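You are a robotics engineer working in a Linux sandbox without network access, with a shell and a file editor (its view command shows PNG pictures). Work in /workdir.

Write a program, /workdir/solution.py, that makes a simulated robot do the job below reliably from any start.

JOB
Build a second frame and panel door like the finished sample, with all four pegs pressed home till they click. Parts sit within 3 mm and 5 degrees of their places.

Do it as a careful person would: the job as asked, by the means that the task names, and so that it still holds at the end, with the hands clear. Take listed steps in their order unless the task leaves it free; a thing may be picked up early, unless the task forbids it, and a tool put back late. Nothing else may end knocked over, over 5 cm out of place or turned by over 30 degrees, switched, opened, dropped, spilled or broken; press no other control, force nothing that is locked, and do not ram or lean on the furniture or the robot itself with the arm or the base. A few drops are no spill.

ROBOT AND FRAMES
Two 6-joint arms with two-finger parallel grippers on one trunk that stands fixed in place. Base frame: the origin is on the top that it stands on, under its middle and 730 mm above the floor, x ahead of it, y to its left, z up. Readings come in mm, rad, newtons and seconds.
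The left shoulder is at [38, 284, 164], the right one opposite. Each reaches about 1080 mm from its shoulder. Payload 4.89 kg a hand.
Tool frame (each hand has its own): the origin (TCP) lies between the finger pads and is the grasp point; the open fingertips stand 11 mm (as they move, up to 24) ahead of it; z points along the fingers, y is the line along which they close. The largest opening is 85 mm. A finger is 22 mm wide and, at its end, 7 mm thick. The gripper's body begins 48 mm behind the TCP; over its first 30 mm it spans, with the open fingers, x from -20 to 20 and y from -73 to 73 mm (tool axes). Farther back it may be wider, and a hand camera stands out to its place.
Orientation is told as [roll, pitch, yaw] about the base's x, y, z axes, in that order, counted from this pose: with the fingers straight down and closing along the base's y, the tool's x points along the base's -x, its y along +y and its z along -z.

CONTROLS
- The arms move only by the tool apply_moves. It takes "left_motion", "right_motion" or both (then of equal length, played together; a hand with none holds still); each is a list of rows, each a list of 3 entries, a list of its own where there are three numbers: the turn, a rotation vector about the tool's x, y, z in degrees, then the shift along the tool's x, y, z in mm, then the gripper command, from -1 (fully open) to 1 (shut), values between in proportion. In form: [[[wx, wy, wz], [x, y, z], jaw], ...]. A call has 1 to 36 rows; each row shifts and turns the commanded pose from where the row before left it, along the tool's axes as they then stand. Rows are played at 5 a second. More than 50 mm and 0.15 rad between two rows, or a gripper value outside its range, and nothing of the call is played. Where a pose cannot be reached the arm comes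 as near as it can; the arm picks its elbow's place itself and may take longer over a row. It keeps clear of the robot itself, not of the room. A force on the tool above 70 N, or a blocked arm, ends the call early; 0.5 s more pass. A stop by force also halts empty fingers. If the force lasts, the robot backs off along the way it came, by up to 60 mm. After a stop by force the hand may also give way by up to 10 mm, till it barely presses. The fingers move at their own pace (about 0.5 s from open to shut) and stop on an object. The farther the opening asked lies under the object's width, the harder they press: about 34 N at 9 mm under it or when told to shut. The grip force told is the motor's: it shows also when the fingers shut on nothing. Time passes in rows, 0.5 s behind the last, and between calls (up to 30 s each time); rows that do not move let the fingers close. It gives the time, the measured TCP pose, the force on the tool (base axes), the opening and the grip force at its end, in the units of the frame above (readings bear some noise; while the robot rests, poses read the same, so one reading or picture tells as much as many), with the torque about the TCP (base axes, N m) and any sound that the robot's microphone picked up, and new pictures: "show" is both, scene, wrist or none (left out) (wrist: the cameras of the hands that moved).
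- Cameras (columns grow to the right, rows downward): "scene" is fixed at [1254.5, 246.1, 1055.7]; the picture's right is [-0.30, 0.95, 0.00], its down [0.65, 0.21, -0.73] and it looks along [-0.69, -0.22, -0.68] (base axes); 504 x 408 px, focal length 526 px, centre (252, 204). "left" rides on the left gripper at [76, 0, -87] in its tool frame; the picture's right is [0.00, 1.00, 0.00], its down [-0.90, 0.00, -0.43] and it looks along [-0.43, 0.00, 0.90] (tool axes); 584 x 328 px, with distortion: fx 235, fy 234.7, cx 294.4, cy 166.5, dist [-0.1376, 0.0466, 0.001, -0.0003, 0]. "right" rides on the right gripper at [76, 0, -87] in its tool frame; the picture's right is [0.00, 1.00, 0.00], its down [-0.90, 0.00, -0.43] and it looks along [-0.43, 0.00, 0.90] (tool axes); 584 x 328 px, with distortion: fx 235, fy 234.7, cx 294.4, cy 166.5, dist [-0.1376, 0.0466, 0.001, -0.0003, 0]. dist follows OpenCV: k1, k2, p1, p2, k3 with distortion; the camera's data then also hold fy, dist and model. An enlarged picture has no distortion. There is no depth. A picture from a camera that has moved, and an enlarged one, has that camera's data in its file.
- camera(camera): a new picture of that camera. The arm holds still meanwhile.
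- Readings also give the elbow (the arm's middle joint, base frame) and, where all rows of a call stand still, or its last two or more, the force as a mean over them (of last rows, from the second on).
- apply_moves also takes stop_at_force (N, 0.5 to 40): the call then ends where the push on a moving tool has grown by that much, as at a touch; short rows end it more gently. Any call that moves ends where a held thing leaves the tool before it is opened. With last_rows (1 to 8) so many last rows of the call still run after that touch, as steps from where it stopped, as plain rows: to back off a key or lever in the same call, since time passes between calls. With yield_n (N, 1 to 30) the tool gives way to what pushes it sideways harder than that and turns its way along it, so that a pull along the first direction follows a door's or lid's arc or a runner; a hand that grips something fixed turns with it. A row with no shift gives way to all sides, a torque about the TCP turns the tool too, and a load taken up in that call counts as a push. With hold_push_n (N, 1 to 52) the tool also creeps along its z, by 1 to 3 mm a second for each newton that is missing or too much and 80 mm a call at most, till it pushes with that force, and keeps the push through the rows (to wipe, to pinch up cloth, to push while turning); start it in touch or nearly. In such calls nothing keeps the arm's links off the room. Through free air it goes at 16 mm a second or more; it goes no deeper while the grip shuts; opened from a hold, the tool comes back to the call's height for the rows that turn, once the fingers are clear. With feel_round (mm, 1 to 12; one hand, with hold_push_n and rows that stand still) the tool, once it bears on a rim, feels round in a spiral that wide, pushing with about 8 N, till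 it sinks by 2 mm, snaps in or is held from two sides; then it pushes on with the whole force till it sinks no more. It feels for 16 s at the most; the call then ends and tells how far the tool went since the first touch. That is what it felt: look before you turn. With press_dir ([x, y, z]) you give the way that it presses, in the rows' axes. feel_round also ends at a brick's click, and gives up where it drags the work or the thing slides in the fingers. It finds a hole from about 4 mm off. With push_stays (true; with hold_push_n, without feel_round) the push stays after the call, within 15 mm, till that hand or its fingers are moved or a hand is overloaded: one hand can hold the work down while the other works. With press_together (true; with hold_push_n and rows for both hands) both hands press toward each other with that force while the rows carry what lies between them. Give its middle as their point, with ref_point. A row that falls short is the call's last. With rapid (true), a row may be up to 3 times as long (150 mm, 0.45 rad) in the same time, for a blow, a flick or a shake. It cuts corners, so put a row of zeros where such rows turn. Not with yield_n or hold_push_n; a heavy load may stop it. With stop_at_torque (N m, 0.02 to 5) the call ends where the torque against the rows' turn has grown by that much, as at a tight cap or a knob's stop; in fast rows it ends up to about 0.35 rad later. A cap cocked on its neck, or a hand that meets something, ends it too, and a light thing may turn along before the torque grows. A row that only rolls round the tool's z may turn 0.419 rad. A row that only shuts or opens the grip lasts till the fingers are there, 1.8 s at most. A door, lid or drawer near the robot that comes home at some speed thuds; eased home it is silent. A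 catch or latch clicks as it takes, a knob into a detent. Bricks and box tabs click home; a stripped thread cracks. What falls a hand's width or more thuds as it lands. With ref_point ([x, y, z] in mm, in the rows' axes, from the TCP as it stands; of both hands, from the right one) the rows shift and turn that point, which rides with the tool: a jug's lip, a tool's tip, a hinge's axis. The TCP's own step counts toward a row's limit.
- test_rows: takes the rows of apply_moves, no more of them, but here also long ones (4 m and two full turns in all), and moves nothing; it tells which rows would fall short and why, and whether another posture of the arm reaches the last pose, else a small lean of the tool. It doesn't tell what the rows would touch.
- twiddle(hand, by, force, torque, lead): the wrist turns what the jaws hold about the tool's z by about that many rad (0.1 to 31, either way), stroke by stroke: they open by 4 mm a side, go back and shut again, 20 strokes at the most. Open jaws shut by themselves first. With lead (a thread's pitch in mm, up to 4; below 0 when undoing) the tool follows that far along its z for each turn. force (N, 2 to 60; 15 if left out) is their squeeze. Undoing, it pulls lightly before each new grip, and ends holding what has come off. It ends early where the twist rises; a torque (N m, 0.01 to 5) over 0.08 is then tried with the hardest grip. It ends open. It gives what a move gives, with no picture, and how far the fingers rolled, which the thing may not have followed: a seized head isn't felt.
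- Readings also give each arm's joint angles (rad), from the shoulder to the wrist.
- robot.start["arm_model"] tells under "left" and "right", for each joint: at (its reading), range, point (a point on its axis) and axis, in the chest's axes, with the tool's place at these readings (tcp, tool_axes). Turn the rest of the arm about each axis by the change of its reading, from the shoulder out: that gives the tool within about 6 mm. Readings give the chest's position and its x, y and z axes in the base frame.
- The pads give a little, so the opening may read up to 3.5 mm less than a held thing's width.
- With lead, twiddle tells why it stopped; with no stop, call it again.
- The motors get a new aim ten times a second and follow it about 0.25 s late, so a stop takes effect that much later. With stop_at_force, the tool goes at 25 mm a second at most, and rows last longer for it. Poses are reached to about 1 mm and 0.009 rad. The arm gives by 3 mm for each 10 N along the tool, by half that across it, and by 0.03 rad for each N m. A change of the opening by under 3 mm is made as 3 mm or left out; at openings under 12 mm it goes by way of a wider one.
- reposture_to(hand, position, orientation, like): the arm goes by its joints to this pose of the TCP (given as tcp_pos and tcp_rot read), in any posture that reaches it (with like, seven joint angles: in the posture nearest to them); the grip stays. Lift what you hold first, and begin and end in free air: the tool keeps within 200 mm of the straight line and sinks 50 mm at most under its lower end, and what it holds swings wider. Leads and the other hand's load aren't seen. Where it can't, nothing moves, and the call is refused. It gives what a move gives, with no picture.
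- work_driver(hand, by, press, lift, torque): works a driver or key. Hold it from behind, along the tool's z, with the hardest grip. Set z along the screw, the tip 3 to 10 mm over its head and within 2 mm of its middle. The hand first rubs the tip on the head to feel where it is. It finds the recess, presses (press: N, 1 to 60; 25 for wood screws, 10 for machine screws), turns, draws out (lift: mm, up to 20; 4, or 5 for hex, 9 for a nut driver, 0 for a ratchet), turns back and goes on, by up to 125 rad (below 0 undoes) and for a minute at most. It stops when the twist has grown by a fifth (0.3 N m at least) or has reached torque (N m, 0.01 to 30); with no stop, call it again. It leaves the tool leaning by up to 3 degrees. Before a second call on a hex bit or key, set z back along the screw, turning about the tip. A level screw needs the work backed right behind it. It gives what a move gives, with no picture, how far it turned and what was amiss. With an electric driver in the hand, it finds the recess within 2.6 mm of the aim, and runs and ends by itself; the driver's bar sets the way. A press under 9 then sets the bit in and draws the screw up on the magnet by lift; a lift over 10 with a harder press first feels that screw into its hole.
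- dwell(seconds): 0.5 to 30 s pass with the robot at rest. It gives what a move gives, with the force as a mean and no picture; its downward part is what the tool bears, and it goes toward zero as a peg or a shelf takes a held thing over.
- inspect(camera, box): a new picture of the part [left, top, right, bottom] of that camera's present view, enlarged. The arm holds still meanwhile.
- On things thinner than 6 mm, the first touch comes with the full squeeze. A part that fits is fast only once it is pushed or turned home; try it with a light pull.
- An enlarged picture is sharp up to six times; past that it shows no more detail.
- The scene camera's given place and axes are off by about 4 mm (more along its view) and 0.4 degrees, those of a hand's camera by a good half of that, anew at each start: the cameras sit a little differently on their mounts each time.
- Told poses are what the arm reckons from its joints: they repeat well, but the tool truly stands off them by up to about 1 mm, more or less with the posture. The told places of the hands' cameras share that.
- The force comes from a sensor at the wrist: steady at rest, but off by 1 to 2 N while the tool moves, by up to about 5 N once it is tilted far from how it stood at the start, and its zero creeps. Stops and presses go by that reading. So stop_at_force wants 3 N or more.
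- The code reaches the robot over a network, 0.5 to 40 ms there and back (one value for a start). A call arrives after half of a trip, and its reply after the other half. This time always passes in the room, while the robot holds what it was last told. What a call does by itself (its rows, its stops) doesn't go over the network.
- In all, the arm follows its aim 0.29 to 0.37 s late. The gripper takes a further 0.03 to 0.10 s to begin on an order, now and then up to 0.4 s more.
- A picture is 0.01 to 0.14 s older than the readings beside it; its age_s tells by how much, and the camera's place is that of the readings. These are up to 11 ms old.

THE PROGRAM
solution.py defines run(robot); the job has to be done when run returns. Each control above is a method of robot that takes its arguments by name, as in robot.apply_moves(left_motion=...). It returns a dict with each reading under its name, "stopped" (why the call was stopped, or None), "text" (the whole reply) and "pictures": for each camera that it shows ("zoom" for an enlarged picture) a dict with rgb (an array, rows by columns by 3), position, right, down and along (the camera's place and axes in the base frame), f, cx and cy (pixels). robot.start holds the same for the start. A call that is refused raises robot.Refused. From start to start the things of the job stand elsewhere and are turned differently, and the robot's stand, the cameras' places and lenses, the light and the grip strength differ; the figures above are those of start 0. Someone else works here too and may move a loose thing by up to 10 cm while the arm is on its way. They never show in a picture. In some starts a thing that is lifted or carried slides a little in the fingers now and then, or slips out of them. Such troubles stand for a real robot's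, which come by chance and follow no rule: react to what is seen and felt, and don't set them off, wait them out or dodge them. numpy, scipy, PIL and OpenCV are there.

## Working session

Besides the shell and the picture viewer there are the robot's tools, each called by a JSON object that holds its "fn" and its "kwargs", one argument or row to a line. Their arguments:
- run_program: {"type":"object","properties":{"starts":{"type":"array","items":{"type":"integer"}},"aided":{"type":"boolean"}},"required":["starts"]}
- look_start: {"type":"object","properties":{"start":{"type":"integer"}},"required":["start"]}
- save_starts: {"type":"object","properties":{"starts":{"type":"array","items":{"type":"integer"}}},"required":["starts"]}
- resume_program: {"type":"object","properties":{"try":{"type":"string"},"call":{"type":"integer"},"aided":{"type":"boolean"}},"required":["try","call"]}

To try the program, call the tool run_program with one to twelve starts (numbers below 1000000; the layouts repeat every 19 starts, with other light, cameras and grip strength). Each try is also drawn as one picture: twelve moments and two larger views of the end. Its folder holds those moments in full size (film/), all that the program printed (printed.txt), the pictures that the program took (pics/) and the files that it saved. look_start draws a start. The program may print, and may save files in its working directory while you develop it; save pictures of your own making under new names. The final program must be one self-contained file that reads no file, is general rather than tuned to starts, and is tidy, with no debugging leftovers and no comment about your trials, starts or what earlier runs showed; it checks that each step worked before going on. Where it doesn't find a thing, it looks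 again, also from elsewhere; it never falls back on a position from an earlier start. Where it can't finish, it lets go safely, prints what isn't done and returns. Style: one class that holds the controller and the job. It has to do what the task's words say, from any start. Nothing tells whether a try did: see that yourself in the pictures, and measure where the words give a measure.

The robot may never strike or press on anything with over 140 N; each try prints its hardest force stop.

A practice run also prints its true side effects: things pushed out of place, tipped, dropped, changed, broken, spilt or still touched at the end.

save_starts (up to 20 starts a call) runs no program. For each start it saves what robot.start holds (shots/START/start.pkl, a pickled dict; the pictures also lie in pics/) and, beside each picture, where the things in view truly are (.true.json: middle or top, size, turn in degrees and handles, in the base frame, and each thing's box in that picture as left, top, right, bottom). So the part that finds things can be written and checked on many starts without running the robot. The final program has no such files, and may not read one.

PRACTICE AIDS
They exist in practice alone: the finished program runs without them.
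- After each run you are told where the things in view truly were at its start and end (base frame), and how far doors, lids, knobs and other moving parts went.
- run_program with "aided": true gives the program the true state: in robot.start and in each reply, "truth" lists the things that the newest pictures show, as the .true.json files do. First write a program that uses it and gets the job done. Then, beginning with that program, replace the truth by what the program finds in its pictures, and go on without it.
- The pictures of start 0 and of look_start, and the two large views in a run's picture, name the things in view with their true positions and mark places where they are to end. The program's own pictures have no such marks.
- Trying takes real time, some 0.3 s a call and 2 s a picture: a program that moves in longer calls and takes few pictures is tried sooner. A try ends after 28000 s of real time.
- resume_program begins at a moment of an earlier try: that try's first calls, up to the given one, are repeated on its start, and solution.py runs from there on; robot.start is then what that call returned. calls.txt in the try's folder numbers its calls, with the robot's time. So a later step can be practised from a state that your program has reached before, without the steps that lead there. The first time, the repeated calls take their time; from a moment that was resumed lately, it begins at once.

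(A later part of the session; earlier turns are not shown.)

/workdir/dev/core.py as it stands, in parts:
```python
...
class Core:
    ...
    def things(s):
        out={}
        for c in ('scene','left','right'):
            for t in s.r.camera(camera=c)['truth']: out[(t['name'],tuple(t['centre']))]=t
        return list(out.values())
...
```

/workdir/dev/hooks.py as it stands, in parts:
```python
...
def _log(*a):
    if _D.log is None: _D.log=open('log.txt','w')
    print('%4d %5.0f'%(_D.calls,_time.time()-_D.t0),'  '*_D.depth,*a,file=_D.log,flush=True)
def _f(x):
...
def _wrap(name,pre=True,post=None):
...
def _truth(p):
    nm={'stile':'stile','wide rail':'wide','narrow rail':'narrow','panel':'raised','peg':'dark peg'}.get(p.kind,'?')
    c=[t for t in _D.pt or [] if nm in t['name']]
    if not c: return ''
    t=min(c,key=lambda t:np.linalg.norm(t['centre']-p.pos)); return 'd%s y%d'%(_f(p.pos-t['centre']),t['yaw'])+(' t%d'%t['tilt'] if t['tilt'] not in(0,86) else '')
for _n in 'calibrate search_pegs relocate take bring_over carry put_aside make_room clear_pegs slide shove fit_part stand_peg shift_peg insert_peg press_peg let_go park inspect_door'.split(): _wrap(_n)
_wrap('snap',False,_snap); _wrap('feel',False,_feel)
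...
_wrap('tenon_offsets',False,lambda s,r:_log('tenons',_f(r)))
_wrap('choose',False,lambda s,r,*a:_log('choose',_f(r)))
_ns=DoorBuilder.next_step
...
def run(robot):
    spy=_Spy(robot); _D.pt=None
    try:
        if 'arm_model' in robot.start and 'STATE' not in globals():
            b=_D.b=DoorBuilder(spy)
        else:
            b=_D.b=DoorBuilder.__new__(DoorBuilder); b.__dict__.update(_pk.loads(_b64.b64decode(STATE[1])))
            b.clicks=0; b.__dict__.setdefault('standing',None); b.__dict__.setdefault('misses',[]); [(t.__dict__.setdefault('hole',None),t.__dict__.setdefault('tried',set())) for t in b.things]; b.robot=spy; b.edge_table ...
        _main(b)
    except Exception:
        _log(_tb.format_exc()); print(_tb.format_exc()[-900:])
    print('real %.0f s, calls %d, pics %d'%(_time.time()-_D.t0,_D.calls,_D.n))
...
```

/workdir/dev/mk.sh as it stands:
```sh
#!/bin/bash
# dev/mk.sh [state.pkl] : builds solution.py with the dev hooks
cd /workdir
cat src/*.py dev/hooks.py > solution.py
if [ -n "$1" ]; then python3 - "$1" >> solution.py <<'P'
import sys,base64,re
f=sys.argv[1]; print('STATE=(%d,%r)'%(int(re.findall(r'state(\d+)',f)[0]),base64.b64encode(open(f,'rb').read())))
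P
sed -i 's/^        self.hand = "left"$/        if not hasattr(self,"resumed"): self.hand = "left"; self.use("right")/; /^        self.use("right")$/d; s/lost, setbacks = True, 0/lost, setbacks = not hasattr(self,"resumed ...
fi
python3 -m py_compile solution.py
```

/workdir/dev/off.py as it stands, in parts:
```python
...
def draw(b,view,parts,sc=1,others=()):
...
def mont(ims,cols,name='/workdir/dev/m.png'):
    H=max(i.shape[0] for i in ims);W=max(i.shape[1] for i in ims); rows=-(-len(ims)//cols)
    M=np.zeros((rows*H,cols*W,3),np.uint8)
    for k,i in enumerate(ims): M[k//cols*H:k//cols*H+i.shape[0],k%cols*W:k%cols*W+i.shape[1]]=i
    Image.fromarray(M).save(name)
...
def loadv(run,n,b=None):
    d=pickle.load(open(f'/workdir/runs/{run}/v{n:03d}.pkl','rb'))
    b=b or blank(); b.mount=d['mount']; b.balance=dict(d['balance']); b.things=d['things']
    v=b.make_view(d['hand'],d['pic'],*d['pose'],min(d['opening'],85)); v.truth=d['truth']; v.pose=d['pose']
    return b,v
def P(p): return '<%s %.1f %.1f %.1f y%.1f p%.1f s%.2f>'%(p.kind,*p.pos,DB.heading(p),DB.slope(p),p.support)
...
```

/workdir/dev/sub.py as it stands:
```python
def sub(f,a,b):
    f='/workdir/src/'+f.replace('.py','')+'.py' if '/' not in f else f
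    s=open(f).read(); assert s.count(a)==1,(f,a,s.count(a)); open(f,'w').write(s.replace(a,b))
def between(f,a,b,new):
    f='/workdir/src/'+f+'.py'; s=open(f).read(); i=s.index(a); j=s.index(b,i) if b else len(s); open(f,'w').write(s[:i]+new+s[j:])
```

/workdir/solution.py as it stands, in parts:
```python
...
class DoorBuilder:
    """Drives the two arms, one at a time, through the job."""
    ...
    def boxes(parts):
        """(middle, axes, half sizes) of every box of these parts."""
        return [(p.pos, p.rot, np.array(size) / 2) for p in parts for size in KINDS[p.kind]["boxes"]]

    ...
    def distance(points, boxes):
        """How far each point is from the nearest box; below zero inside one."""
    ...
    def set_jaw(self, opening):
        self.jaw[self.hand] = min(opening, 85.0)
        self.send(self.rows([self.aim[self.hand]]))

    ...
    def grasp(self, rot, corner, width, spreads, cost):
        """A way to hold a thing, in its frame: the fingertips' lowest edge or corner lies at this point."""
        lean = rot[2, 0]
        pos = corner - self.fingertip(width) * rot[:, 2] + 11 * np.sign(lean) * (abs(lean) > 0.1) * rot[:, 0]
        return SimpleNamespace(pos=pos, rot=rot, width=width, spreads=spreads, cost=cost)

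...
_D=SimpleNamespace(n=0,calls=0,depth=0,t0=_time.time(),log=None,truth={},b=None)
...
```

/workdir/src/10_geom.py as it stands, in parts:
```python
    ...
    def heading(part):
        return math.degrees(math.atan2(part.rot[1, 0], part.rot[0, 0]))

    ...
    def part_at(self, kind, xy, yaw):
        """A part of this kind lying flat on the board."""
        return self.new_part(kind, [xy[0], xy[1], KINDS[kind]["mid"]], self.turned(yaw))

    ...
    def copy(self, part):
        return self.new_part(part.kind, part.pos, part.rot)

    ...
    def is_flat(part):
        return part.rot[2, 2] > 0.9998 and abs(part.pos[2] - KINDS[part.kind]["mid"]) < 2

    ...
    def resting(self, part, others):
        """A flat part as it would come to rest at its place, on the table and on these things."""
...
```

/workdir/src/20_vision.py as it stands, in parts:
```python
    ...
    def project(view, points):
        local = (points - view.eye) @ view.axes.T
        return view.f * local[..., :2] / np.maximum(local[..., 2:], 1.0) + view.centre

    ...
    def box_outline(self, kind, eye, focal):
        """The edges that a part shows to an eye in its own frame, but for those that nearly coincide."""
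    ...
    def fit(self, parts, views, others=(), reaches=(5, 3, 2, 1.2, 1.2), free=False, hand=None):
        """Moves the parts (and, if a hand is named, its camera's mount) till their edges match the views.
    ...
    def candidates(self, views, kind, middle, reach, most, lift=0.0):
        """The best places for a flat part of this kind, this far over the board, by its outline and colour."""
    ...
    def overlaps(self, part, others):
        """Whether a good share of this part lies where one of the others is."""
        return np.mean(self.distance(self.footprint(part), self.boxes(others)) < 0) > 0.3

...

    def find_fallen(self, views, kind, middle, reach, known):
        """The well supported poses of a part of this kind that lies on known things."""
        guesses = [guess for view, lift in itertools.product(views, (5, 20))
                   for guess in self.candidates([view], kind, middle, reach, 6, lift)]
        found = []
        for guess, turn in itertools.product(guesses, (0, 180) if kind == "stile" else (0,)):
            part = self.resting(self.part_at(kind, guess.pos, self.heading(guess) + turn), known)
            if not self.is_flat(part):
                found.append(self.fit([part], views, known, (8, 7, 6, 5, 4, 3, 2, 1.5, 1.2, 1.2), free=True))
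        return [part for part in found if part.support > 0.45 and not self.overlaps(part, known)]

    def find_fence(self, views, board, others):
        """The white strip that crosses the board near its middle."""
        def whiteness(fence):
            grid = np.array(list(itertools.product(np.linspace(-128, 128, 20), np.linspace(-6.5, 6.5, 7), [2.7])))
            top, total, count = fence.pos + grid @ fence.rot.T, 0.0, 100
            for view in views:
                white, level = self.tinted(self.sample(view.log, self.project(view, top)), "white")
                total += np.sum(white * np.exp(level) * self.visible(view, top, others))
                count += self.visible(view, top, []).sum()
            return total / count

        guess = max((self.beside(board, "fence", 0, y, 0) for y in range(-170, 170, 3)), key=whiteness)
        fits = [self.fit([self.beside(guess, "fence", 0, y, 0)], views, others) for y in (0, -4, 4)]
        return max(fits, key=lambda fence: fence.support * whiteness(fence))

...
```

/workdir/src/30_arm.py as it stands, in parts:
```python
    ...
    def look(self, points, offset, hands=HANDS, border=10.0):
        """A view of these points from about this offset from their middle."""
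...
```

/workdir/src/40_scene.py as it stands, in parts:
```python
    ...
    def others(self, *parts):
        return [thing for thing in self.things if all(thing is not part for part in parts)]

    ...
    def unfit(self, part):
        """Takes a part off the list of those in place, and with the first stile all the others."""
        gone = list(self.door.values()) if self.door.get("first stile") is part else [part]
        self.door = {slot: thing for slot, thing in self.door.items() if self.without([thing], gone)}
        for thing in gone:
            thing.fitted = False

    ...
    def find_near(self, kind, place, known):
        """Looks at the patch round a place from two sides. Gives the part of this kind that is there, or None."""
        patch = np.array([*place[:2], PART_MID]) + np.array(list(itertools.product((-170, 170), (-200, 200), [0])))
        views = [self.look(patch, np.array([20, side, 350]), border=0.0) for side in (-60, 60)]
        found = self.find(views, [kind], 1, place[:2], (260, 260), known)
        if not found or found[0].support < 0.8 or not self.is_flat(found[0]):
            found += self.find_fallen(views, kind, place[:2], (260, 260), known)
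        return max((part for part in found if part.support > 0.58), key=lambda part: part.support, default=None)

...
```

```bash
cd /workdir && cat src/60_job.py
```

```text
    # ------------------------------------------------------------------ the frame and the panels

    def places(self, slot, gap=0.0):
        """The poses that a part may have in this slot, or this far out of it."""
        if slot == "first stile":
            return [self.beside(self.fence, "stile", 0, 30 + gap, 0)]
        kind, x, y, headings, _, _ = SLOTS[slot]
        return [self.beside(self.door["first stile"], kind, x, y + gap, yaw) for yaw in headings]

    @staticmethod
    def gaps(slot):
        return SLOTS[slot][4:] if slot in SLOTS else (7.0, 0.0)

    def nearest_place(self, part, slot):
        return self.copy(max(self.places(slot), key=lambda place: np.sum(place.rot * part.rot)))

    def misfit(self, part, slot):
        """How far a part is out of a slot, and how far the worse of its ends is to one side."""
        place = self.nearest_place(part, slot)
        half = KINDS[part.kind]["boxes"][-1][0] / 2
        offs = np.array([part.pos - place.pos + end * half * (part.rot[:, 0] - place.rot[:, 0]) for end in (-1, 1)])
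        offs = offs @ self.fence.rot
        if slot == "first stile":
            return offs[:, 1].max(), max(abs(offs[:, 0].mean()) - 15, np.ptp(offs[:, 1]))
        return offs[:, 1].max(), max(np.abs(offs[:, 0]).max(), np.ptp(offs[:, 1]))

    def area(self, x_span, y_span):
        """A box over the board, from spans measured from the fence's middle."""
        middle = self.fence.pos + self.fence.rot @ [np.mean(x_span), np.mean(y_span), 0]
        return middle, self.fence.rot, np.array([np.ptp(x_span) / 2, np.ptp(y_span) / 2, 60])

    def lane(self, slot):
        """The box that a part and the fingers sweep on the way into a slot."""
        gap = 10.0 if slot == "first stile" else SLOTS[slot][4]
        local = (self.extent(self.places(slot)[:1] + self.places(slot, gap)[:1]) - self.fence.pos) @ self.fence.rot
        low, high = local.min(axis=0), local.max(axis=0)
        aside, behind = (7, 16) if "stile" in slot else (6, 6) if "panel" in slot else (16, 6)
        return self.area((low[0] - aside, high[0] + aside), (low[1] - 4, high[1] + behind))

    def intruders(self, box, part):
        """The loose things but this part that reach into a box, and the wooden ones that lie on others."""
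        return [thing for thing in self.without(self.loose(*WOODEN, "peg"), [part])
                if self.distance(self.footprint(thing), [box]).min() < 0 or self.is_raised(thing)]

    def inspect_door(self):
        """Measures the door and all that lies on its part of the board."""
        zone = self.area((-150, 150), (-10, 310))
        view = self.look(self.corners(zone) * [1, 1, 0] + PART_MID * UP, 330 * UP, border=0.0)
        for slot, part in self.door.items():
            if part.kind == "panel":
                place = self.nearest_place(part, slot)
                part.pos, part.rot = place.pos, place.rot
        shown = [thing for thing in self.things if thing.kind in WOODEN + ("fence",)
                 and self.visible(view, self.footprint(thing) + 12 * UP, self.others(thing)).mean() > 0.7]
        matched = [thing for thing in shown if self.refit(thing, [view])]
        if matched:
            mount = self.mount[self.hand]
            self.fit(matched, [view], self.without(self.things, matched), (1.5, 1.2, 1), hand=self.hand)
            self.mount[self.hand] = mount
        self.add_pegs([view])
        for part in self.without(shown, matched + [self.fence]):
            if not (part.fitted and part.support > 0.4 or self.enclosed(part)):
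                self.relocate(part)

    def enclosed(self, part):
        """Whether a part is held in the closed frame."""
        return part.fitted and part.kind != "stile" and "second stile" in self.door

    def review(self):
        """Takes the parts that have left their slots off the list of those in place. Tells whether any has."""
        count = len(self.door)
        pinned = [thing.hole[0] for thing in self.things if thing.hole]
        for slot, part in reversed(list(self.door.items())):
            gap, aside = self.misfit(part, slot)
            held = slot in pinned or self.enclosed(part) or slot == "first stile" and self.joined(part)
            if not held and (not self.is_flat(part) or abs(gap) > 7 or aside > (7 if part.kind == "stile" else 14)):
                self.unfit(part)
        return len(self.door) < count

    def make_room(self, box, part):
        """Moves loose things other than this part out of a box, and out of the whole work area if it can."""
        for _ in range(8):
            things = sorted(self.intruders(box, part), key=lambda thing: (thing.kind == "peg", -thing.pos[2]))
            if not things:
                return
            for thing, keep_off in itertools.product(things, (self.area(*WORK_SPANS), box)):
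                try:
                    self.put_aside(thing, [keep_off, box])
                    break
                except RuntimeError:
                    if self.load or self.without([thing], self.things):
                        raise
        raise RuntimeError("the way into the door cannot be cleared")

    def clear_pegs(self):
        """Takes the pegs out of the work area while there is room round them."""
        for _ in PEG_HOLES:
            for peg in self.intruders(self.area((-150, 150), (0, 240)), None):
                if peg.kind == "peg" and next(self.plans(peg, [peg], self.peg_grasps(peg)), None):
                    self.put_aside(peg, [self.area(*WORK_SPANS)])
                    break

    def tenon_offsets(self):
        """How far the free end of each rail is to one side of its place."""
        stile = self.door["first stile"]
        ends = [[(self.door[slot].pos + end * self.door[slot].rot[:, 0] - stile.pos) @ stile.rot for end in (-97, 97)]
                for slot in RAILS]
        return np.array([max(pair, key=lambda end: end[1])[0] - SLOTS[slot][1] for slot, pair in zip(RAILS, ends)])

    def slide_grasps(self, part, slot):
        """Ways to grip a part that keep the fingers out of the door's way."""
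        outer = np.sign(part.rot[:, 0] @ self.fence.rot[:, 1])
        widths = [box[1] for box in KINDS[part.kind]["boxes"]]
        if slot in RAILS:
            return (self.cross_grasps(-30 * outer, widths[0], GRIP_DEPTH[part.kind], 9.0 * part.fitted)
                    + self.cross_grasps(92 * outer, widths[1], -4.0, 6.0))
        if part.kind == "panel":
            return self.cross_grasps(45 * outer, widths[0], OVER_TENONS)
        depth = OVER_TENONS if slot in SLOTS else GRIP_DEPTH[part.kind]
        return [way for along in (0, -55, 55) for way in self.cross_grasps(along, widths[0], depth, abs(along) / 10)]

    def slide(self, part, slot):
        """Grips a part that lies before its slot and slides it in over the board, feeling for the way."""
        sideways, outward = self.fence.rot[:, 0], self.fence.rot[:, 1]
        start_gap, end_gap = self.gaps(slot)
        seen, home = self.copy(part), self.nearest_place(part, slot)
        if slot == "first stile":
            home.pos += sideways * np.clip((part.pos - home.pos) @ sideways, -12, 12)
        elif slot == "second stile":
            home.pos += sideways * self.tenon_offsets().mean()
        end = self.new_part(part.kind, home.pos + max(end_gap, 1.0) * outward, home.rot)
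        plan = self.take(part, lambda: [end], lambda: self.slide_grasps(part, slot))
        if not plan:
            return None
        self.load = None
        if np.linalg.norm(part.pos - seen.pos) > 4:
            return self.release(plan.wide)
        home.pos += (part.pos - seen.pos) * [1, 1, 0]
        self.refit(part, [self.snap(self.extent([part]), 25.0)], (2.5, 1.5, 1, 0.8))
        pos, rot = self.pose(self.hand)
        gap = (part.pos - home.pos) @ outward
        turn = home.rot @ part.rot.T
        goal, rot = home.pos + turn @ (pos - part.pos), turn @ rot
        goal[2] = pos[2] + np.clip((self.reply[f"{self.hand}_wrist_force"][2] - plan.idle - 0.5) / 7, 0, 0.6)
        if 8 < gap < start_gap - 5 and self.misfit(seen, slot)[1] > 2.5:
            self.feel(pos + (start_gap - gap) * outward, 15.0)
            gap = start_gap
        for shift in (0.0, 0.0, 1.0, -1.0, 2.0, -2.0):
            self.trim(goal + shift * sideways + gap * outward, rot)
            self.feel(goal + shift * sideways + (end_gap or -2.0) * outward, 7.0, rot, step=2.5)
            gap = (self.pose(self.hand)[0] - goal) @ outward
            if gap < end_gap + 3:
                break
            gap += 2.5
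        else:
            gap = start_gap
            self.feel(goal + gap * outward, 15.0)
        self.aim[self.hand] = self.pose(self.hand)
        part.pos, part.rot = home.pos + max(gap, 0.0) * outward, home.rot
        return self.release(plan.release)

    def square_rails(self):
        """Swings the rails' free ends to where the second stile's mortises will meet them."""
        for _ in range(5):
            offsets = self.tenon_offsets()
            if np.ptp(offsets) < 1.4 and np.abs(offsets).max() < 2:
                return
            slot = RAILS[np.abs(offsets).argmax()]
            self.slide(self.door[slot], slot)
            self.inspect_door()

    def shove(self, part, slot, along, force):
        """Pushes a part home with the side of the shut fingers, at this point along the fence from its middle."""
        outward, sideways = self.fence.rot[:, 1], self.fence.rot[:, 0]
        half = np.max((self.extent([part]) - part.pos) @ outward)
        contact = (half + 11) * outward + along * sideways + (14.5 + self.fingertip(0) - PART_MID) * UP
        start = part.pos + contact + 5 * outward
        place = self.places(slot)[0].pos
        end = start + ((place + contact - start) @ outward - (0 if part.kind == "panel" else 6)) * outward
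        self.come_shut(start + 26 * UP, self.heading(self.fence) + np.array([90, -90]), [start, end])
        if not self.feel(start, 5.0, step=3.0):
            raise RuntimeError("something lies behind the door")
        self.feel(end, force)
        gap = (self.pose(self.hand)[0] - contact - place) @ outward
        part.pos = part.pos + (max(gap, 0) - (part.pos - place) @ outward) * outward
        self.move(self.aim[self.hand][0] + 4 * outward)
        self.rise()

    def push_home(self, part, slot):
        for along, force in [(0.0, 7.0)] if part.kind == "panel" else [(0.0, 14.0), (-90.0, 10.0), (90.0, 10.0)]:
            self.shove(part, slot, along, force)

    def choose(self, slots):
        """The slot and loose part to go on with: one that lies before its slot, else the least hindered."""
        def effort(pair):
            slot, part = pair
            gap, aside = self.misfit(part, slot)
            return 1000 * len(self.intruders(self.lane(slot), part)) + 500 * (aside > 6) + abs(gap) + aside

        pairs = [(slot, part) for slot in slots for part in self.loose(SLOTS[slot][0] if slot in SLOTS else "stile")]
        return min(pairs, key=effort)

    def fit_part(self, slots):
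        """Fits a part into one of these slots."""
        slot, part = self.choose(slots)
        start_gap, end_gap = self.gaps(slot)
        for attempt in range(8):
            self.make_room(self.lane(slot), part)
            if not part.sided:
                self.find_groove(part)
            gap, aside = self.misfit(part, slot)
            if not (-4 < gap < start_gap + 10 and aside < (14 if self.joined(part) else 8) and self.is_flat(part)):
                self.carry(part, self.places(slot, start_gap))
            elif not part.sided:
                continue
            elif gap < 1.6 + 0.15 * attempt and (part.kind == "panel" or aside < 1.8 + 0.1 * attempt):
                part.fitted = True
                self.door[slot] = part
                return
            else:
                if slot == "second stile" and gap > start_gap - 5:
                    self.square_rails()
                if gap > end_gap + 4 or not end_gap:
                    self.slide(part, slot)
                if end_gap and self.misfit(part, slot)[0] < end_gap + 4:
                    self.push_home(part, slot)
            self.inspect_door()
            if self.review():
                return
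        raise RuntimeError(f"the {slot} does not go home")

    # ------------------------------------------------------------------ the pegs

    def hole(self, name):
        """The middle of a peg hole's rim."""
        stile = self.door[name[0]]
        return stile.pos + stile.rot @ KINDS["stile"]["holes"][name[1]]

    def measure_hole(self, name):
        """Measures a hole, with its stile, from where the hand is."""
        self.refit(self.door[name[0]], [self.snap(self.hole(name)[None], 35.0)], (3, 2, 1.5, 1, 0.8))
        return self.hole(name)

    def upright_in(self, name, depth):
        """The poses of a peg that stands this deep in a hole."""
        middle = self.hole(name) + (16.5 - depth) * UP
        return [self.new_part("peg", middle, self.turned(yaw, 90)) for yaw in range(0, 360, 30)]

    def head_grasps(self, peg):
        """Ways to take a peg by its head so that it can be stood in a hole."""
        if peg.rot[2, 0] < -0.95:
            return self.peg_grasps(peg)
        if abs(peg.rot[2, 0]) > 0.15 or abs(peg.pos[2] - KINDS["peg"]["mid"]) > 2:
            return []
        return [self.grasp(self.tool(180, 60), np.array([-7.8, 0, -3.8]), 10, (12,), 0)]

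    def hovering(self, plan, name, height):
        """The hand's pose when the tip of the peg that it holds is this high over a hole."""
        return self.holding(self.new_part("peg", self.hole(name) + (16.5 + height) * UP, plan.target.rot), plan.grasp)

    def stand_peg(self, name):
        """Picks a loose peg up and stands it in this hole."""
        if not self.loose("peg"):
            self.search_pegs()

        def ready(peg):
            grasps = [grasp for grasp in self.head_grasps(peg) if not self.missed(peg, grasp)]
            return any(self.plans(peg, self.upright_in(name, 10), grasps))

        def effort(peg):
            plan = next(self.plans(peg, [peg], self.peg_grasps(peg)), None)
            return -1 if ready(peg) else plan.cost if plan else 99

        peg = min(self.loose("peg"), key=effort)
        for _ in range(3):
            if not ready(peg):
                self.put_aside(peg, [self.area(*DOOR_SPANS)], self.fence.pos + self.fence.rot @ [30, -140, 0])
            self.examine_peg(peg)
            if ready(peg):
                break
        plan = self.take(peg, lambda: self.upright_in(name, 10), lambda: self.head_grasps(peg))
        pos, rot = self.pose(self.hand)
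        plan.grasp.rot = peg.rot.T @ rot
        plan.grasp.pos = plan.grasp.rot @ ((pos - peg.pos) @ rot * [1, 0, 1])
        self.bring_over(plan, plan.target)
        self.move(*self.hovering(plan, name, 9.0))
        if self.slope(peg) < 45 and self.check_load(plan) > 3.5:
            raise RuntimeError("a peg has slid in the fingers")
        self.insert_peg(plan, name)

    def shift_peg(self, name):
        """Draws the standing peg out and stands it in another hole."""
        peg = self.standing
        plan = self.take(peg, lambda: self.upright_in(name, 10), lambda: self.head_grasps(peg))
        self.standing, peg.hole, peg.fitted = None, None, False
        if not self.feel(self.aim[self.hand][0] + 24 * UP, 8.0):
            raise RuntimeError("a peg does not come out")
        self.bring_over(plan, plan.target)
        self.move(*self.hovering(plan, name, 9.0))
        self.insert_peg(plan, name)

    def insert_peg(self, plan, name):
        """Feels for a hole with the tip of the held peg, and lets the peg go in it."""
        self.measure_hole(name)
        pos, rot = self.hovering(plan, name, 2.0)
        ways = np.array([self.unit(rot[:, 0] * [1, 1, 0]), rot[:, 1]])
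        for shift in np.array(HOLE_SEARCH) @ ways:
            self.trim(pos + shift, rot)
            self.feel(pos + shift - 12 * UP, 4.0, step=1.0)
            if 4.5 < pos[2] - self.pose(self.hand)[0][2] < 10:
                self.feel(pos + shift - 12 * UP, 7.0, step=1.0)
            depth = pos[2] - 2 - self.pose(self.hand)[0][2]
            if depth > 6:
                break
            self.move(self.aim[self.hand][0] + (depth + 2) * UP)
        else:
            raise RuntimeError("a peg does not find its hole")
        peg = self.standing = plan.part
        peg.pos, peg.rot = self.hole(name) + (16.5 - depth) * UP, plan.target.rot
        peg.hole, peg.fitted = name, True
        self.load = None
        self.set_jaw(plan.release)
        self.move(self.aim[self.hand][0] - 22 * rot[:, 2])
        self.rise()

    def press_peg(self):
        """Presses the standing peg with the shut fingertips, harder and harder, and listens for its click."""
        peg, clicks = self.standing, self.clicks
        rim = self.hole(peg.hole) + self.fingertip(0) * UP
        self.come_shut(rim + 32 * UP, range(-180, 180, 30))
        if self.feel(rim + 8 * UP, 5.0):
            self.things, self.standing = self.others(peg), None
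            raise RuntimeError("no peg stands in the hole")
        for force in (20, 35, 52):
            if self.clicks == clicks:
                self.press(force)
        proud = self.ease_off() - rim[2]
        peg.pos[2] = PART_TOP + proud - 15.5
        if proud > 16.5:
            self.push_home(self.door["second stile"], "second stile")
            raise RuntimeError("a peg does not go down")
        if self.clicks > clicks:
            self.pegged.add(peg.hole)
            self.standing = None
        else:
            peg.tried.add(peg.hole)

    def fit_peg(self, holes):
        """Takes a peg to one of these free holes after the other, till it clicks in one."""
        if self.misfit(self.door["second stile"], "second stile")[0] > 0.9:
            self.push_home(self.door["second stile"], "second stile")
        if not self.standing:
            self.stand_peg(holes[0])
        peg = self.standing
        while self.standing:
            untried = [name for name in holes if name not in peg.tried]
            if not untried:
                peg.tried.clear()
                raise RuntimeError("a peg clicks in none of the holes")
            if peg.hole not in untried:
                self.shift_peg(min(untried, key=lambda name: np.linalg.norm(self.hole(name) - peg.pos)))
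            self.press_peg()

    # ------------------------------------------------------------------ the job

    def missing(self):
        slots = [slot for slot in ("first stile", *SLOTS) if slot not in self.door]
        return slots, [name for name in PEG_HOLES if name not in self.pegged]

    def next_step(self):
        self.review()
        slots, holes = self.missing()
        if not slots:
            self.fit_peg(holes)
            return self.inspect_door()
        if slots[0] == "first stile":
            self.clear_pegs()
        stage = slots[0].split()[-1]
        return self.fit_part([slot for slot in slots if slot.endswith(stage)] if stage != "stile" else slots[:1])

    def let_go(self):
        """Puts back whatever is held and lifts the hand clear."""
        plan = self.load
        if plan and self.grips(plan):
            plan.release, place = plan.wide, self.copy(plan.part)
            if place.kind == "peg" and abs(self.slope(place)) > 45:
                free = self.free_places(plan.part, [self.area(*DOOR_SPANS)], place.pos)
                targets = [self.laid_like(place, spot) for spot in itertools.islice(free, 12)]
                place = getattr(next(self.plans(place, targets, [plan.grasp], [self.hand]), None), "target", place)
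            self.bring_over(plan, place)
            self.set_down(plan, place, math.inf)
        elif plan:
            self.fall = self.aim[self.hand][0]
        elif self.opening() > self.jaw[self.hand] + 2:
            self.set_jaw(self.opening() + 8)
        self.load = None
        self.rise()

    def attempt(self, *steps):
        """Runs these steps till one goes wrong. Tells whether none did."""
        try:
            for step in steps:
                step()
        except (RuntimeError, ValueError, self.robot.Refused) as trouble:
            print(f"Setback: {trouble}")
            return False
        return True

    def check_door(self):
        """Closes the finished door up once more if a part stands out, and tells of one that still does."""
        def amiss():
            return [slot for slot, part in self.door.items() if slot in SLOTS and max(self.misfit(part, slot)) > 2.8]

        if amiss():
            self.push_home(self.door["second stile"], "second stile")
            self.inspect_door()
        if amiss():
            print(f"Not quite in place: {', '.join(amiss())}")

    def build(self):
        self.hand = "left"
        self.use("right")
        lost, setbacks = True, 0
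        for _ in range(MOST_STEPS):
            if not any(self.missing()) or setbacks == MOST_SETBACKS:
                break
            lost = not self.attempt(*[self.let_go, self.survey, self.inspect_door] * lost, self.next_step)
            setbacks = setbacks + 1 if lost else 0
        slots, holes = self.missing()
        if slots or holes:
            print(f"Not done: {', '.join(slots + [f'{len(holes)} of the pegs'])}")
        else:
            self.attempt(self.check_door)
        self.attempt(self.let_go, self.park)


def run(robot):
    DoorBuilder(robot).build()
```

```bash
cd /workdir && cat dev/off.py && cat dev/sm.sh dev/lg.sh dev/sub.py && ls runs | tail -15
```

```text
import pickle,numpy as np,cv2,glob,time,sys,math
from PIL import Image
ns={}
exec(compile(''.join(open(f).read() for f in sorted(glob.glob('/workdir/src/*.py'))),'all','exec'),ns)
DB=ns['DoorBuilder']; KINDS=ns['KINDS']; UP=ns['UP']
H=('left','right')
def blank():
    b=DB.__new__(DB); b.balance={h:np.zeros(3,np.float32) for h in H}; b.mount={h:np.zeros(6) for h in H}; b.edge_tables={}; b.bias={h:np.zeros(3) for h in H}
    return b
def draw(b,view,parts,sc=1,others=()):
    im=cv2.resize(np.clip(view.rgb,0,255).astype(np.uint8),None,fx=sc,fy=sc,interpolation=cv2.INTER_CUBIC)
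    for p in parts:
        P,N,g,c,_=b.edge_hits(p,view,list(parts)+list(others),1.5)
        grain=np.linalg.norm(p.pos-view.eye)/view.f
        for q,gg,cc in zip(b.project(view,P),g,c):
            col=(0,255,0) if cc>.5 and abs(gg)<max(.6,1.3*grain) else (255,0,255)
            cv2.circle(im,tuple(int(round(x)) for x in (q+.5)*sc-.5),1,col,-1)
    m=cv2.resize(view.clear,None,fx=sc,fy=sc)==0; im[m]=im[m]//2+np.array([60,0,0],np.uint8)
    return im
def mont(ims,cols,name='/workdir/dev/m.png'):
    H=max(i.shape[0] for i in ims);W=max(i.shape[1] for i in ims); rows=-(-len(ims)//cols)
    M=np.zeros((rows*H,cols*W,3),np.uint8)
    for k,i in enumerate(ims): M[k//cols*H:k//cols*H+i.shape[0],k%cols*W:k%cols*W+i.shape[1]]=i
    Image.fromarray(M).save(name)
NAME={'stile':'stile','wide rail':'wide','narrow rail':'narrow','panel':'raised','sample':'sample','block':'peg block','peg':'dark peg','board':'parts board'}
def survey(i):
    b=blank(); D=pickle.load(open(f'/workdir/dev/data/s{i}.pkl','rb'))
    return b,[b.make_view(d['hand'],d['pic'],*d['pose'],85) for d in D]
def loadv(run,n,b=None):
    d=pickle.load(open(f'/workdir/runs/{run}/v{n:03d}.pkl','rb'))
    b=b or blank(); b.mount=d['mount']; b.balance=dict(d['balance']); b.things=d['things']
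    v=b.make_view(d['hand'],d['pic'],*d['pose'],min(d['opening'],85)); v.truth=d['truth']; v.pose=d['pose']
    return b,v
def P(p): return '<%s %.1f %.1f %.1f y%.1f p%.1f s%.2f>'%(p.kind,*p.pos,DB.heading(p),DB.slope(p),p.support)
def loads(run,n=None):
    fs=sorted(glob.glob(f'/workdir/runs/{run}/state*.pkl'))
    f=fs[-1] if n is None else f'/workdir/runs/{run}/state{n:04d}.pkl'
    b=DB.__new__(DB); b.__dict__.update(pickle.load(open(f,'rb'))); b.edge_tables={}
    return b
#!/bin/bash
# dev/sm.sh NNN : one-screen summary of every try of a run
for d in /workdir/runs/$1_*; do echo "== $(basename $d) snaps $(grep -c 'heard: snap' $d/log.txt) thuds $(grep -c 'thud' $d/log.txt) $(tail -1 $d/printed.txt)"; grep -E '!!|Traceback|Error' $d/log.txt | sed -E 's/^ *([0-9]+) +[0-9]+ +/  \1 /; s/a move was stopped: stopped in //; s/; the commanded.*//' | cut -c1-110 | uniq | head -${N:-12}; grep 'Not done' $d/printed.txt; done
#!/bin/bash
# dev/lg.sh [run [from to]] : compact log; with a call range, all lines of it
d=/workdir/runs/$1; [ -d $d ] || d=$(ls -d /workdir/runs/$1* | tail -1)
if [ -n "$2" ]; then awk -v a=$2 -v b=$3 '$1>=a && $1<=b' $d/log.txt | grep -v -E ' relocate <| examine_peg <| take <| bring_over '
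else grep -v -E "${X:-zzzz}| snap | relocate <| examine_peg <| take <| trim err| jaw | approach | confirm True| make_room| inspect_door| STEP| bring_over | fit_part | find_groove| no travel| park| let_go| feel .* 5 ok| put_aside" $d/log.txt; fi | sed -E 's/^ *([0-9]+) +[0-9]+ +/\1 /; s/ fn//g; s/ s0.00//g; s/ 22.0 y/ y/g' | cut -c1-${W:-150}
def sub(f,a,b):
    f='/workdir/src/'+f.replace('.py','')+'.py' if '/' not in f else f
    s=open(f).read(); assert s.count(a)==1,(f,a,s.count(a)); open(f,'w').write(s.replace(a,b))
def between(f,a,b,new):
    f='/workdir/src/'+f+'.py'; s=open(f).read(); i=s.index(a); j=s.index(b,i) if b else len(s); open(f,'w').write(s[:i]+new+s[j:])
035_start5
036_start10
037_start10
038_start39
038_start41
038_start42
038_start44
038_start45
038_start46
038_start47
038_start50
038_start52
038_start53
038_start54
038_start56
```

```bash
cd /workdir && cat > /tmp/t1.py <<'E'
import sys; sys.path.insert(0,'/workdir/dev')
from off import *
b,v1=loadv('038_start41',83); b,v2=loadv('038_start41',86,b)
for t in b.things: print(P(t),t.fitted)
for t in v2.truth: print(t['name'],t['centre'],t['yaw'],t['tilt'])
known=[t for t in b.things]
t0=time.time()
for kind in ('wide rail',):
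    kn=[t for t in known if not (t.kind==kind and False)]
    f=b.find_fallen([v1,v2],kind,np.array([295.,-158]),(260,260),kn)
    print(time.time()-t0,[P(p) for p in f])
mont([draw(b,v,f[:1] and [max(f,key=lambda p:p.support)],1,kn) for v in (v1,v2)],1)
E
python3 /tmp/t1.py
```

```text
<sample 346.5 -509.2 22.0 y-0.3 p-0.0 s0.00> False
<block 231.6 -271.8 20.0 y-90.2 p-0.0 s0.92> False
<stile 348.2 397.7 22.0 y179.9 p0.0 s1.00> False
<stile 364.2 -117.8 22.0 y-0.2 p0.0 s0.00> True
<wide rail 478.0 -27.1 22.0 y89.9 p0.0 s0.95> True
<wide rail 323.0 -273.9 22.0 y-90.0 p0.0 s0.82> False
<narrow rail 364.3 -26.7 22.0 y-90.2 p-0.0 s1.00> True
<panel 412.1 266.9 22.0 y-90.1 p-0.0 s0.90> False
<panel 211.1 202.4 22.0 y-55.8 p-0.0 s0.80> False
<board 358.9 -100.2 5.5 y-0.1 p-0.0 s0.71> False
<fence 358.8 -148.0 13.5 y-0.2 p0.0 s0.00> False
<peg 277.3 299.3 15.8 y-179.5 p3.0 s0.84> False
<peg 331.8 273.7 15.8 y178.8 p3.0 s0.93> False
<peg 201.3 -319.3 11.8 y-89.5 p20.2 s0.56> False
door stile [348.0, 398.0, 22.0] -90.0 0
narrow door rail [364.0, -26.0, 22.0] -90.0 0
wide door rail [478.0, -27.0, 22.0] 90.0 0
wide door rail [295.0, -158.0, 39.0] -90.0 15
raised panel [412.0, 268.0, 22.0] 90.0 0
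raised panel [211.0, 203.0, 22.0] 125.0 0
dark peg [204.0, -320.0, 15.0] -166.0 86
dark peg [278.0, 300.0, 15.0] 104.0 86
dark peg [163.0, -258.0, 5.0] 17.0 86
dark peg [332.0, 274.0, 15.0] -104.0 86
door stile [364.0, -118.0, 22.0] 90.0 0
panel door parts board [360.0, -100.0, 8.0] 90.0 0
peg block [232.0, -272.0, 20.0] 90.0 0
4.484014272689819 ['<wide rail 366.5 -32.2 36.7 y90.0 p1.4 s0.51>', '<wide rail 480.2 -32.8 39.9 y-89.6 p-3.1 s0.71>', '<wide rail 295.7 -159.2 41.4 y-85.3 p7.4 s0.57>', '<wide rail 294.7 -159.1 43.2 y-88.5 p7.4 s0.64>', '<wide rail 294.4 -158.9 41.4 y-88.1 p5.7 s0.56>', '<wide rail 238.2 -264.1 40.7 y-90.2 p-0.1 s0.52>']
```

View /workdir/dev/m.png

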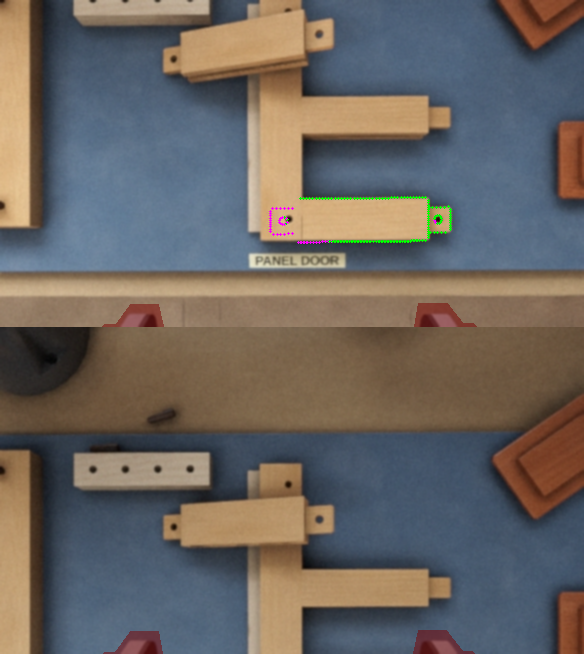

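```bash
cd /workdir && cat > /tmp/e6.py <<'E'
import sys; sys.path.insert(0,'/workdir/dev')
from sub import *
between('20_vision','    def find_fallen(','    def find_fence(','''    def unexplained(self, view, known):
        """A copy of a view in which the edges of these things are masked."""
        clear = view.clear.copy()
        for thing in known:
            points = self.box_outline(thing.kind, (view.eye - thing.pos) @ thing.rot, view.f)[0]
            for pixel in np.clip(self.project(view, thing.pos + points @ thing.rot.T), -8000, 8000):
                cv2.circle(clear, np.round(pixel).astype(int).tolist(), 3, 0, -1)
        return SimpleNamespace(**{**vars(view), "clear": clear})

    def find_fallen(self, views, kind, middle, reach, known):
        """The well supported poses of a part of this kind that lies on known things."""
        guesses = [guess for view, lift in itertools.product(views, (5, 20))
                   for guess in self.candidates([view], kind, middle, reach, 6, lift)]
        masked = [self.unexplained(view, [thing for thing in known if thing.kind != "peg"]) for view in views]
        found = []
        for guess, turn in itertools.product(guesses, (0, 180) if kind == "stile" else (0,)):
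            part = self.resting(self.part_at(kind, guess.pos, self.heading(guess) + turn), known)
            if not self.is_flat(part):
                self.fit([part], views, known, (8, 7, 6, 5, 4, 3, 2, 1.5, 1.2), free=True)
                found.append(self.fit([part], masked, known, (1.2,), free=True))
        return [part for part in found if part.support > 0.45 and not self.overlaps(part, known)]

''')
sub('40_scene','''views = [self.look(patch, np.array([20, side, 350]), border=0.0) for side in (-60, 60)]''','''views = [self.look(patch, np.array([x, y, 350]), border=0.0) for x, y in ((-15, -55), (55, 55))]''')
E
python3 /tmp/e6.py && sed -i 's/kn=\[t for t in known if not (t.kind==kind and False)\]/kn=[t for t in known if not (t.kind==kind and not t.fitted)]/' /tmp/t1.py && python3 /tmp/t1.py | tail -1
```

```text
2.7207581996917725 ['<wide rail 294.0 -158.1 39.5 y-90.4 p15.5 s0.88>', '<wide rail 294.0 -158.1 39.5 y-90.4 p15.5 s0.88>']
```

```bash
cd /workdir && cat > /tmp/e7.py <<'E'
import sys; sys.path.insert(0,'/workdir/dev')
from sub import *
sub('40_scene','''            self.unfit(part)
            raise RuntimeError(f"a {part.kind} is not where it was seen")''','''            self.unfit(part)
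            self.things = self.others(part)
            raise RuntimeError(f"a {part.kind} is not where it was seen")''')
sub('/workdir/dev/hooks.py',"b.clicks=0;","b.clicks=0; b.__dict__.setdefault('fall',None);")
sub('/workdir/dev/hooks.py',"for _n in 'calibrate search_pegs","for _n in 'loosen unfit set_down complete_parts check_door calibrate search_pegs")
sub('/workdir/dev/hooks.py',"_wrap('choose',","_wrap('find_near',True,lambda s,r,*a:_log('near',_f(r),r and _truth(r)))\n_wrap('choose',")
sub('/workdir/dev/lg.sh',"| make_room|","| make_room| loosen| set_down| complete_parts|")
E
python3 /tmp/e7.py && dev/mk.sh
```

```text
(no output)
```

{"fn": "run_program", "kwargs": {
  "starts": [41,42,47,54],
  "aided": true
}}

```text
start 41: the program ran to its end; ended at 1173 s after 892 calls; force stops 0; side effects: none; picture: runs/039_start41/film.png
truly, at the start (base frame, mm): door stile middle [348.0, 398.0, 22.0], turned -90.0 degrees; narrow door rail middle [395.0, -237.0, 22.0], turned -87.0 degrees; wide door rail middle [461.0, -241.0, 22.0], turned 89.0 degrees; wide door rail middle [324.0, -272.0, 22.0], turned -90.0 degrees; raised panel middle [412.0, 268.0, 22.0], turned 90.0 degrees; raised panel middle [211.0, 203.0, 22.0], turned 125.0 degrees; dark peg middle [204.0, -320.0, 15.0], turned -166.0 degrees; dark peg middle [266.0, 3.0, 15.0], turned -81.0 degrees; dark peg middle [163.0, -258.0, 5.0], turned 17.0 degrees; dark peg middle [307.0, -129.0, 18.0], turned 81.0 degrees; door stile middle [457.0, 49.0, 22.0], turned 143.0 degrees; panel door parts board middle [360.0, -100.0, 8.0], turned 90.0 degrees
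truly, at the end (base frame, mm): door stile middle [358.0, 65.0, 22.0], turned -90.0 degrees; narrow door rail middle [358.0, -27.0, 22.0], turned -90.0 degrees; wide door rail middle [471.0, -27.0, 22.0], turned 90.0 degrees; wide door rail middle [244.0, -27.0, 22.0], turned -90.0 degrees; raised panel middle [413.0, -27.0, 22.0], turned 90.0 degrees; raised panel middle [302.0, -27.0, 22.0], turned 90.0 degrees; dark peg middle [244.0, 56.0, 30.0], turned 44.0 degrees; dark peg middle [244.0, -110.0, 30.0], turned 132.0 degrees; dark peg middle [471.0, -110.0, 30.0], turned -43.0 degrees; dark peg middle [471.0, 56.0, 30.0], turned 104.0 degrees; door stile middle [358.0, -118.0, 22.0], turned 90.0 degrees
Setback: a move was stopped: stopped in row 13 (left hand): the held thing left the tool; the commanded pose is now the measured one
Setback: a move was stopped: stopped in row 22 (left hand): the held thing left the tool; the commanded pose is now the measured one
real 1062 s, calls 892, pics 180

start 42: the program ran to its end; ended at 1023 s after 770 calls; force stops 0; side effects: none; picture: runs/039_start42/film.png
truly, at the start (base frame, mm): door stile middle [414.0, 441.0, 20.0], turned -106.0 degrees; narrow door rail middle [473.0, -271.0, 22.0], turned 58.0 degrees; wide door rail middle [466.0, -15.0, 22.0], turned 175.0 degrees; wide door rail middle [324.0, -272.0, 22.0], turned -90.0 degrees; raised panel middle [492.0, 235.0, 22.0], turned -110.0 degrees; raised panel middle [168.0, 193.0, 20.0], turned 12.0 degrees; dark peg middle [211.0, 85.0, 15.0], turned -135.0 degrees; door stile middle [348.0, -118.0, 22.0], turned 90.0 degrees
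truly, at the end (base frame, mm): door stile middle [349.0, 65.0, 22.0], turned -90.0 degrees; narrow door rail middle [349.0, -27.0, 22.0], turned 90.0 degrees; wide door rail middle [462.0, -27.0, 22.0], turned 90.0 degrees; wide door rail middle [235.0, -27.0, 22.0], turned -90.0 degrees; raised panel middle [405.0, -27.0, 22.0], turned -90.0 degrees; raised panel middle [293.0, -27.0, 22.0], turned -90.0 degrees; dark peg middle [236.0, 56.0, 30.0], turned -105.0 degrees; dark peg middle [463.0, 57.0, 30.0], turned -107.0 degrees; dark peg middle [462.0, -110.0, 30.0], turned -164.0 degrees; dark peg middle [235.0, -110.0, 30.0], turned 77.0 degrees; door stile middle [348.0, -118.0, 22.0], turned 90.0 degrees
real 943 s, calls 770, pics 138

start 47: the program ran to its end; ended at 1042 s after 765 calls; force stops 0; side effects: none; picture: runs/039_start47/film.png
truly, at the start (base frame, mm): door stile middle [443.0, 524.0, 22.0], turned 28.0 degrees; narrow door rail middle [544.0, -198.0, 18.0], turned -90.0 degrees; wide door rail middle [480.0, -172.0, 22.0], turned 90.0 degrees; wide door rail middle [324.0, -172.0, 22.0], turned -90.0 degrees; raised panel middle [485.0, 209.0, 22.0], turned 96.0 degrees; raised panel middle [212.0, 239.0, 22.0], turned -8.0 degrees; dark peg middle [268.0, -233.0, 15.0], turned 166.0 degrees; dark peg middle [193.0, -152.0, 15.0], turned -136.0 degrees; dark peg middle [214.0, 112.0, 15.0], turned 168.0 degrees; door stile middle [327.0, 26.0, 22.0], turned -102.0 degrees; panel door parts board middle [360.0, 0.0, 8.0], turned 90.0 degrees; peg block middle [232.0, -172.0, 20.0], turned 90.0 degrees; finished sample door middle [348.0, -408.0, 29.0], turned 90.0 degrees
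truly, at the end (base frame, mm): door stile middle [358.0, 165.0, 22.0], turned -90.0 degrees; narrow door rail middle [358.0, 73.0, 22.0], turned -90.0 degrees; wide door rail middle [472.0, 73.0, 22.0], turned 90.0 degrees; wide door rail middle [245.0, 73.0, 22.0], turned -90.0 degrees; raised panel middle [413.0, 74.0, 22.0], turned 90.0 degrees; raised panel middle [303.0, 73.0, 22.0], turned -90.0 degrees; dark peg middle [245.0, 157.0, 30.0], turned -104.0 degrees; dark peg middle [472.0, 156.0, 30.0], turned -165.0 degrees; dark peg middle [472.0, -10.0, 30.0], turned 165.0 degrees; dark peg middle [245.0, -10.0, 30.0], turned 145.0 degrees; door stile middle [358.0, -18.0, 22.0], turned 90.0 degrees
real 946 s, calls 765, pics 151

start 54: the program ran to its end; ended at 1029 s after 771 calls; force stops 0; side effects: none; picture: runs/039_start54/film.png
truly, at the start (base frame, mm): door stile middle [348.0, 498.0, 22.0], turned -90.0 degrees; narrow door rail middle [464.0, -151.0, 22.0], turned 113.0 degrees; wide door rail middle [377.0, 122.0, 22.0], turned 24.0 degrees; wide door rail middle [324.0, -172.0, 22.0], turned -90.0 degrees; raised panel middle [494.0, 345.0, 22.0], turned -97.0 degrees; raised panel middle [278.0, 307.0, 22.0], turned -109.0 degrees; dark peg middle [281.0, -93.0, 15.0], turned 106.0 degrees; dark peg middle [235.0, 93.0, 15.0], turned 143.0 degrees; door stile middle [348.0, -18.0, 22.0], turned 90.0 degrees; panel door parts board middle [360.0, 0.0, 8.0], turned 90.0 degrees; peg block middle [232.0, -172.0, 20.0], turned 90.0 degrees
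truly, at the end (base frame, mm): door stile middle [348.0, 165.0, 22.0], turned -90.0 degrees; narrow door rail middle [348.0, 73.0, 22.0], turned 90.0 degrees; wide door rail middle [461.0, 73.0, 22.0], turned 90.0 degrees; wide door rail middle [234.0, 73.0, 22.0], turned -90.0 degrees; raised panel middle [403.0, 74.0, 22.0], turned -90.0 degrees; raised panel middle [293.0, 73.0, 22.0], turned -90.0 degrees; dark peg middle [461.0, -10.0, 30.0], turned -155.0 degrees; dark peg middle [461.0, 156.0, 30.0], turned -165.0 degrees; dark peg middle [234.0, 156.0, 30.0], turned -164.0 degrees; dark peg middle [234.0, -10.0, 30.0], turned 103.0 degrees; door stile middle [348.0, -18.0, 22.0], turned 90.0 degrees
real 945 s, calls 771, pics 144
```

```bash
cd /workdir && dev/sm.sh 039 && grep -c find_near runs/039_*/log.txt && grep -E 'near <|near None|unfit|relocated' runs/039_start41/log.txt runs/039_start54/log.txt runs/039_start42/log.txt runs/039_start47/log.txt| sed -E 's/runs.039_//; s/.log.txt: */ /; s/ +/ /g' | cut -c1-150 | head -40
```

```text
== 039_start41 snaps 4 thuds 0 real 1062 s, calls 892, pics 180
  749 !! row 13 (left hand): the held thing left the tool
  799 !! row 22 (left hand): the held thing left the tool
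== 039_start42 snaps 4 thuds 0 real 943 s, calls 770, pics 138
== 039_start47 snaps 4 thuds 0 real 946 s, calls 765, pics 151
== 039_start54 snaps 4 thuds 0 real 945 s, calls 771, pics 144
```

View /workdir/runs/039_start41/film.png

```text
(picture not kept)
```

```bash
cd /workdir && cat > dev/stress.py <<'E'

# ---- practice only: drop loads in mid-carry
import random as _rnd
_R=_rnd.Random(int(_time.time()*1000)%100000); _D.drops=0
_fo=DoorBuilder.follow
def _follow(self,poses):
    plan=self.load
    if plan and _tb.extract_stack()[-2].name in('travel',) and _D.drops<MAXDROPS and len(poses)>3 and 'let_go' not in [f.name for f in _tb.extract_stack()]:
        peg=plan.part.kind=='peg'
        obs=self.boxes([t for t in self.others(plan.part,self.board,self.fence) if t.kind!='peg'])
        over=[k for k,(p,r) in enumerate(poses) if np.mean(self.distance((p+plan.points@r.T)*[1,1,0]+[0,0,22],obs)<0)>.1]
        if _R.random()<(PPEG if peg else PWOOD)*(1 if over else .3):
            k=_R.choice(over) if over and _R.random()<.85 else _R.randrange(len(poses))
            _D.drops+=1
            _fo(self,poses[:k+1])
            j=self.jaw[self.hand]
            _log('!! INJECTED DROP of',plan.part.kind,'at',_f(self.aim[self.hand][0]),_f(self.aim[self.hand][1]))
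            self.set_jaw(plan.grasp.width+25); self.set_jaw(j)
            raise RuntimeError('a move was stopped: injected drop')
    return _fo(self,poses)
DoorBuilder.follow=_follow
if WOODONLY:
    _mi=DoorBuilder.missing
    DoorBuilder.missing=lambda self:(_mi(self)[0],[])
E
cat > dev/mks.sh <<'E'
#!/bin/bash
# dev/mks.sh PWOOD PPEG MAXDROPS WOODONLY [state]
cd /workdir; dev/mk.sh $5; echo "PWOOD,PPEG,MAXDROPS,WOODONLY=$1,$2,$3,$4" >> solution.py; cat dev/stress.py >> solution.py; python3 -m py_compile solution.py
E
chmod +x dev/mks.sh; dev/mks.sh 0.6 0.0 4 1
```

```text
(no output)
```

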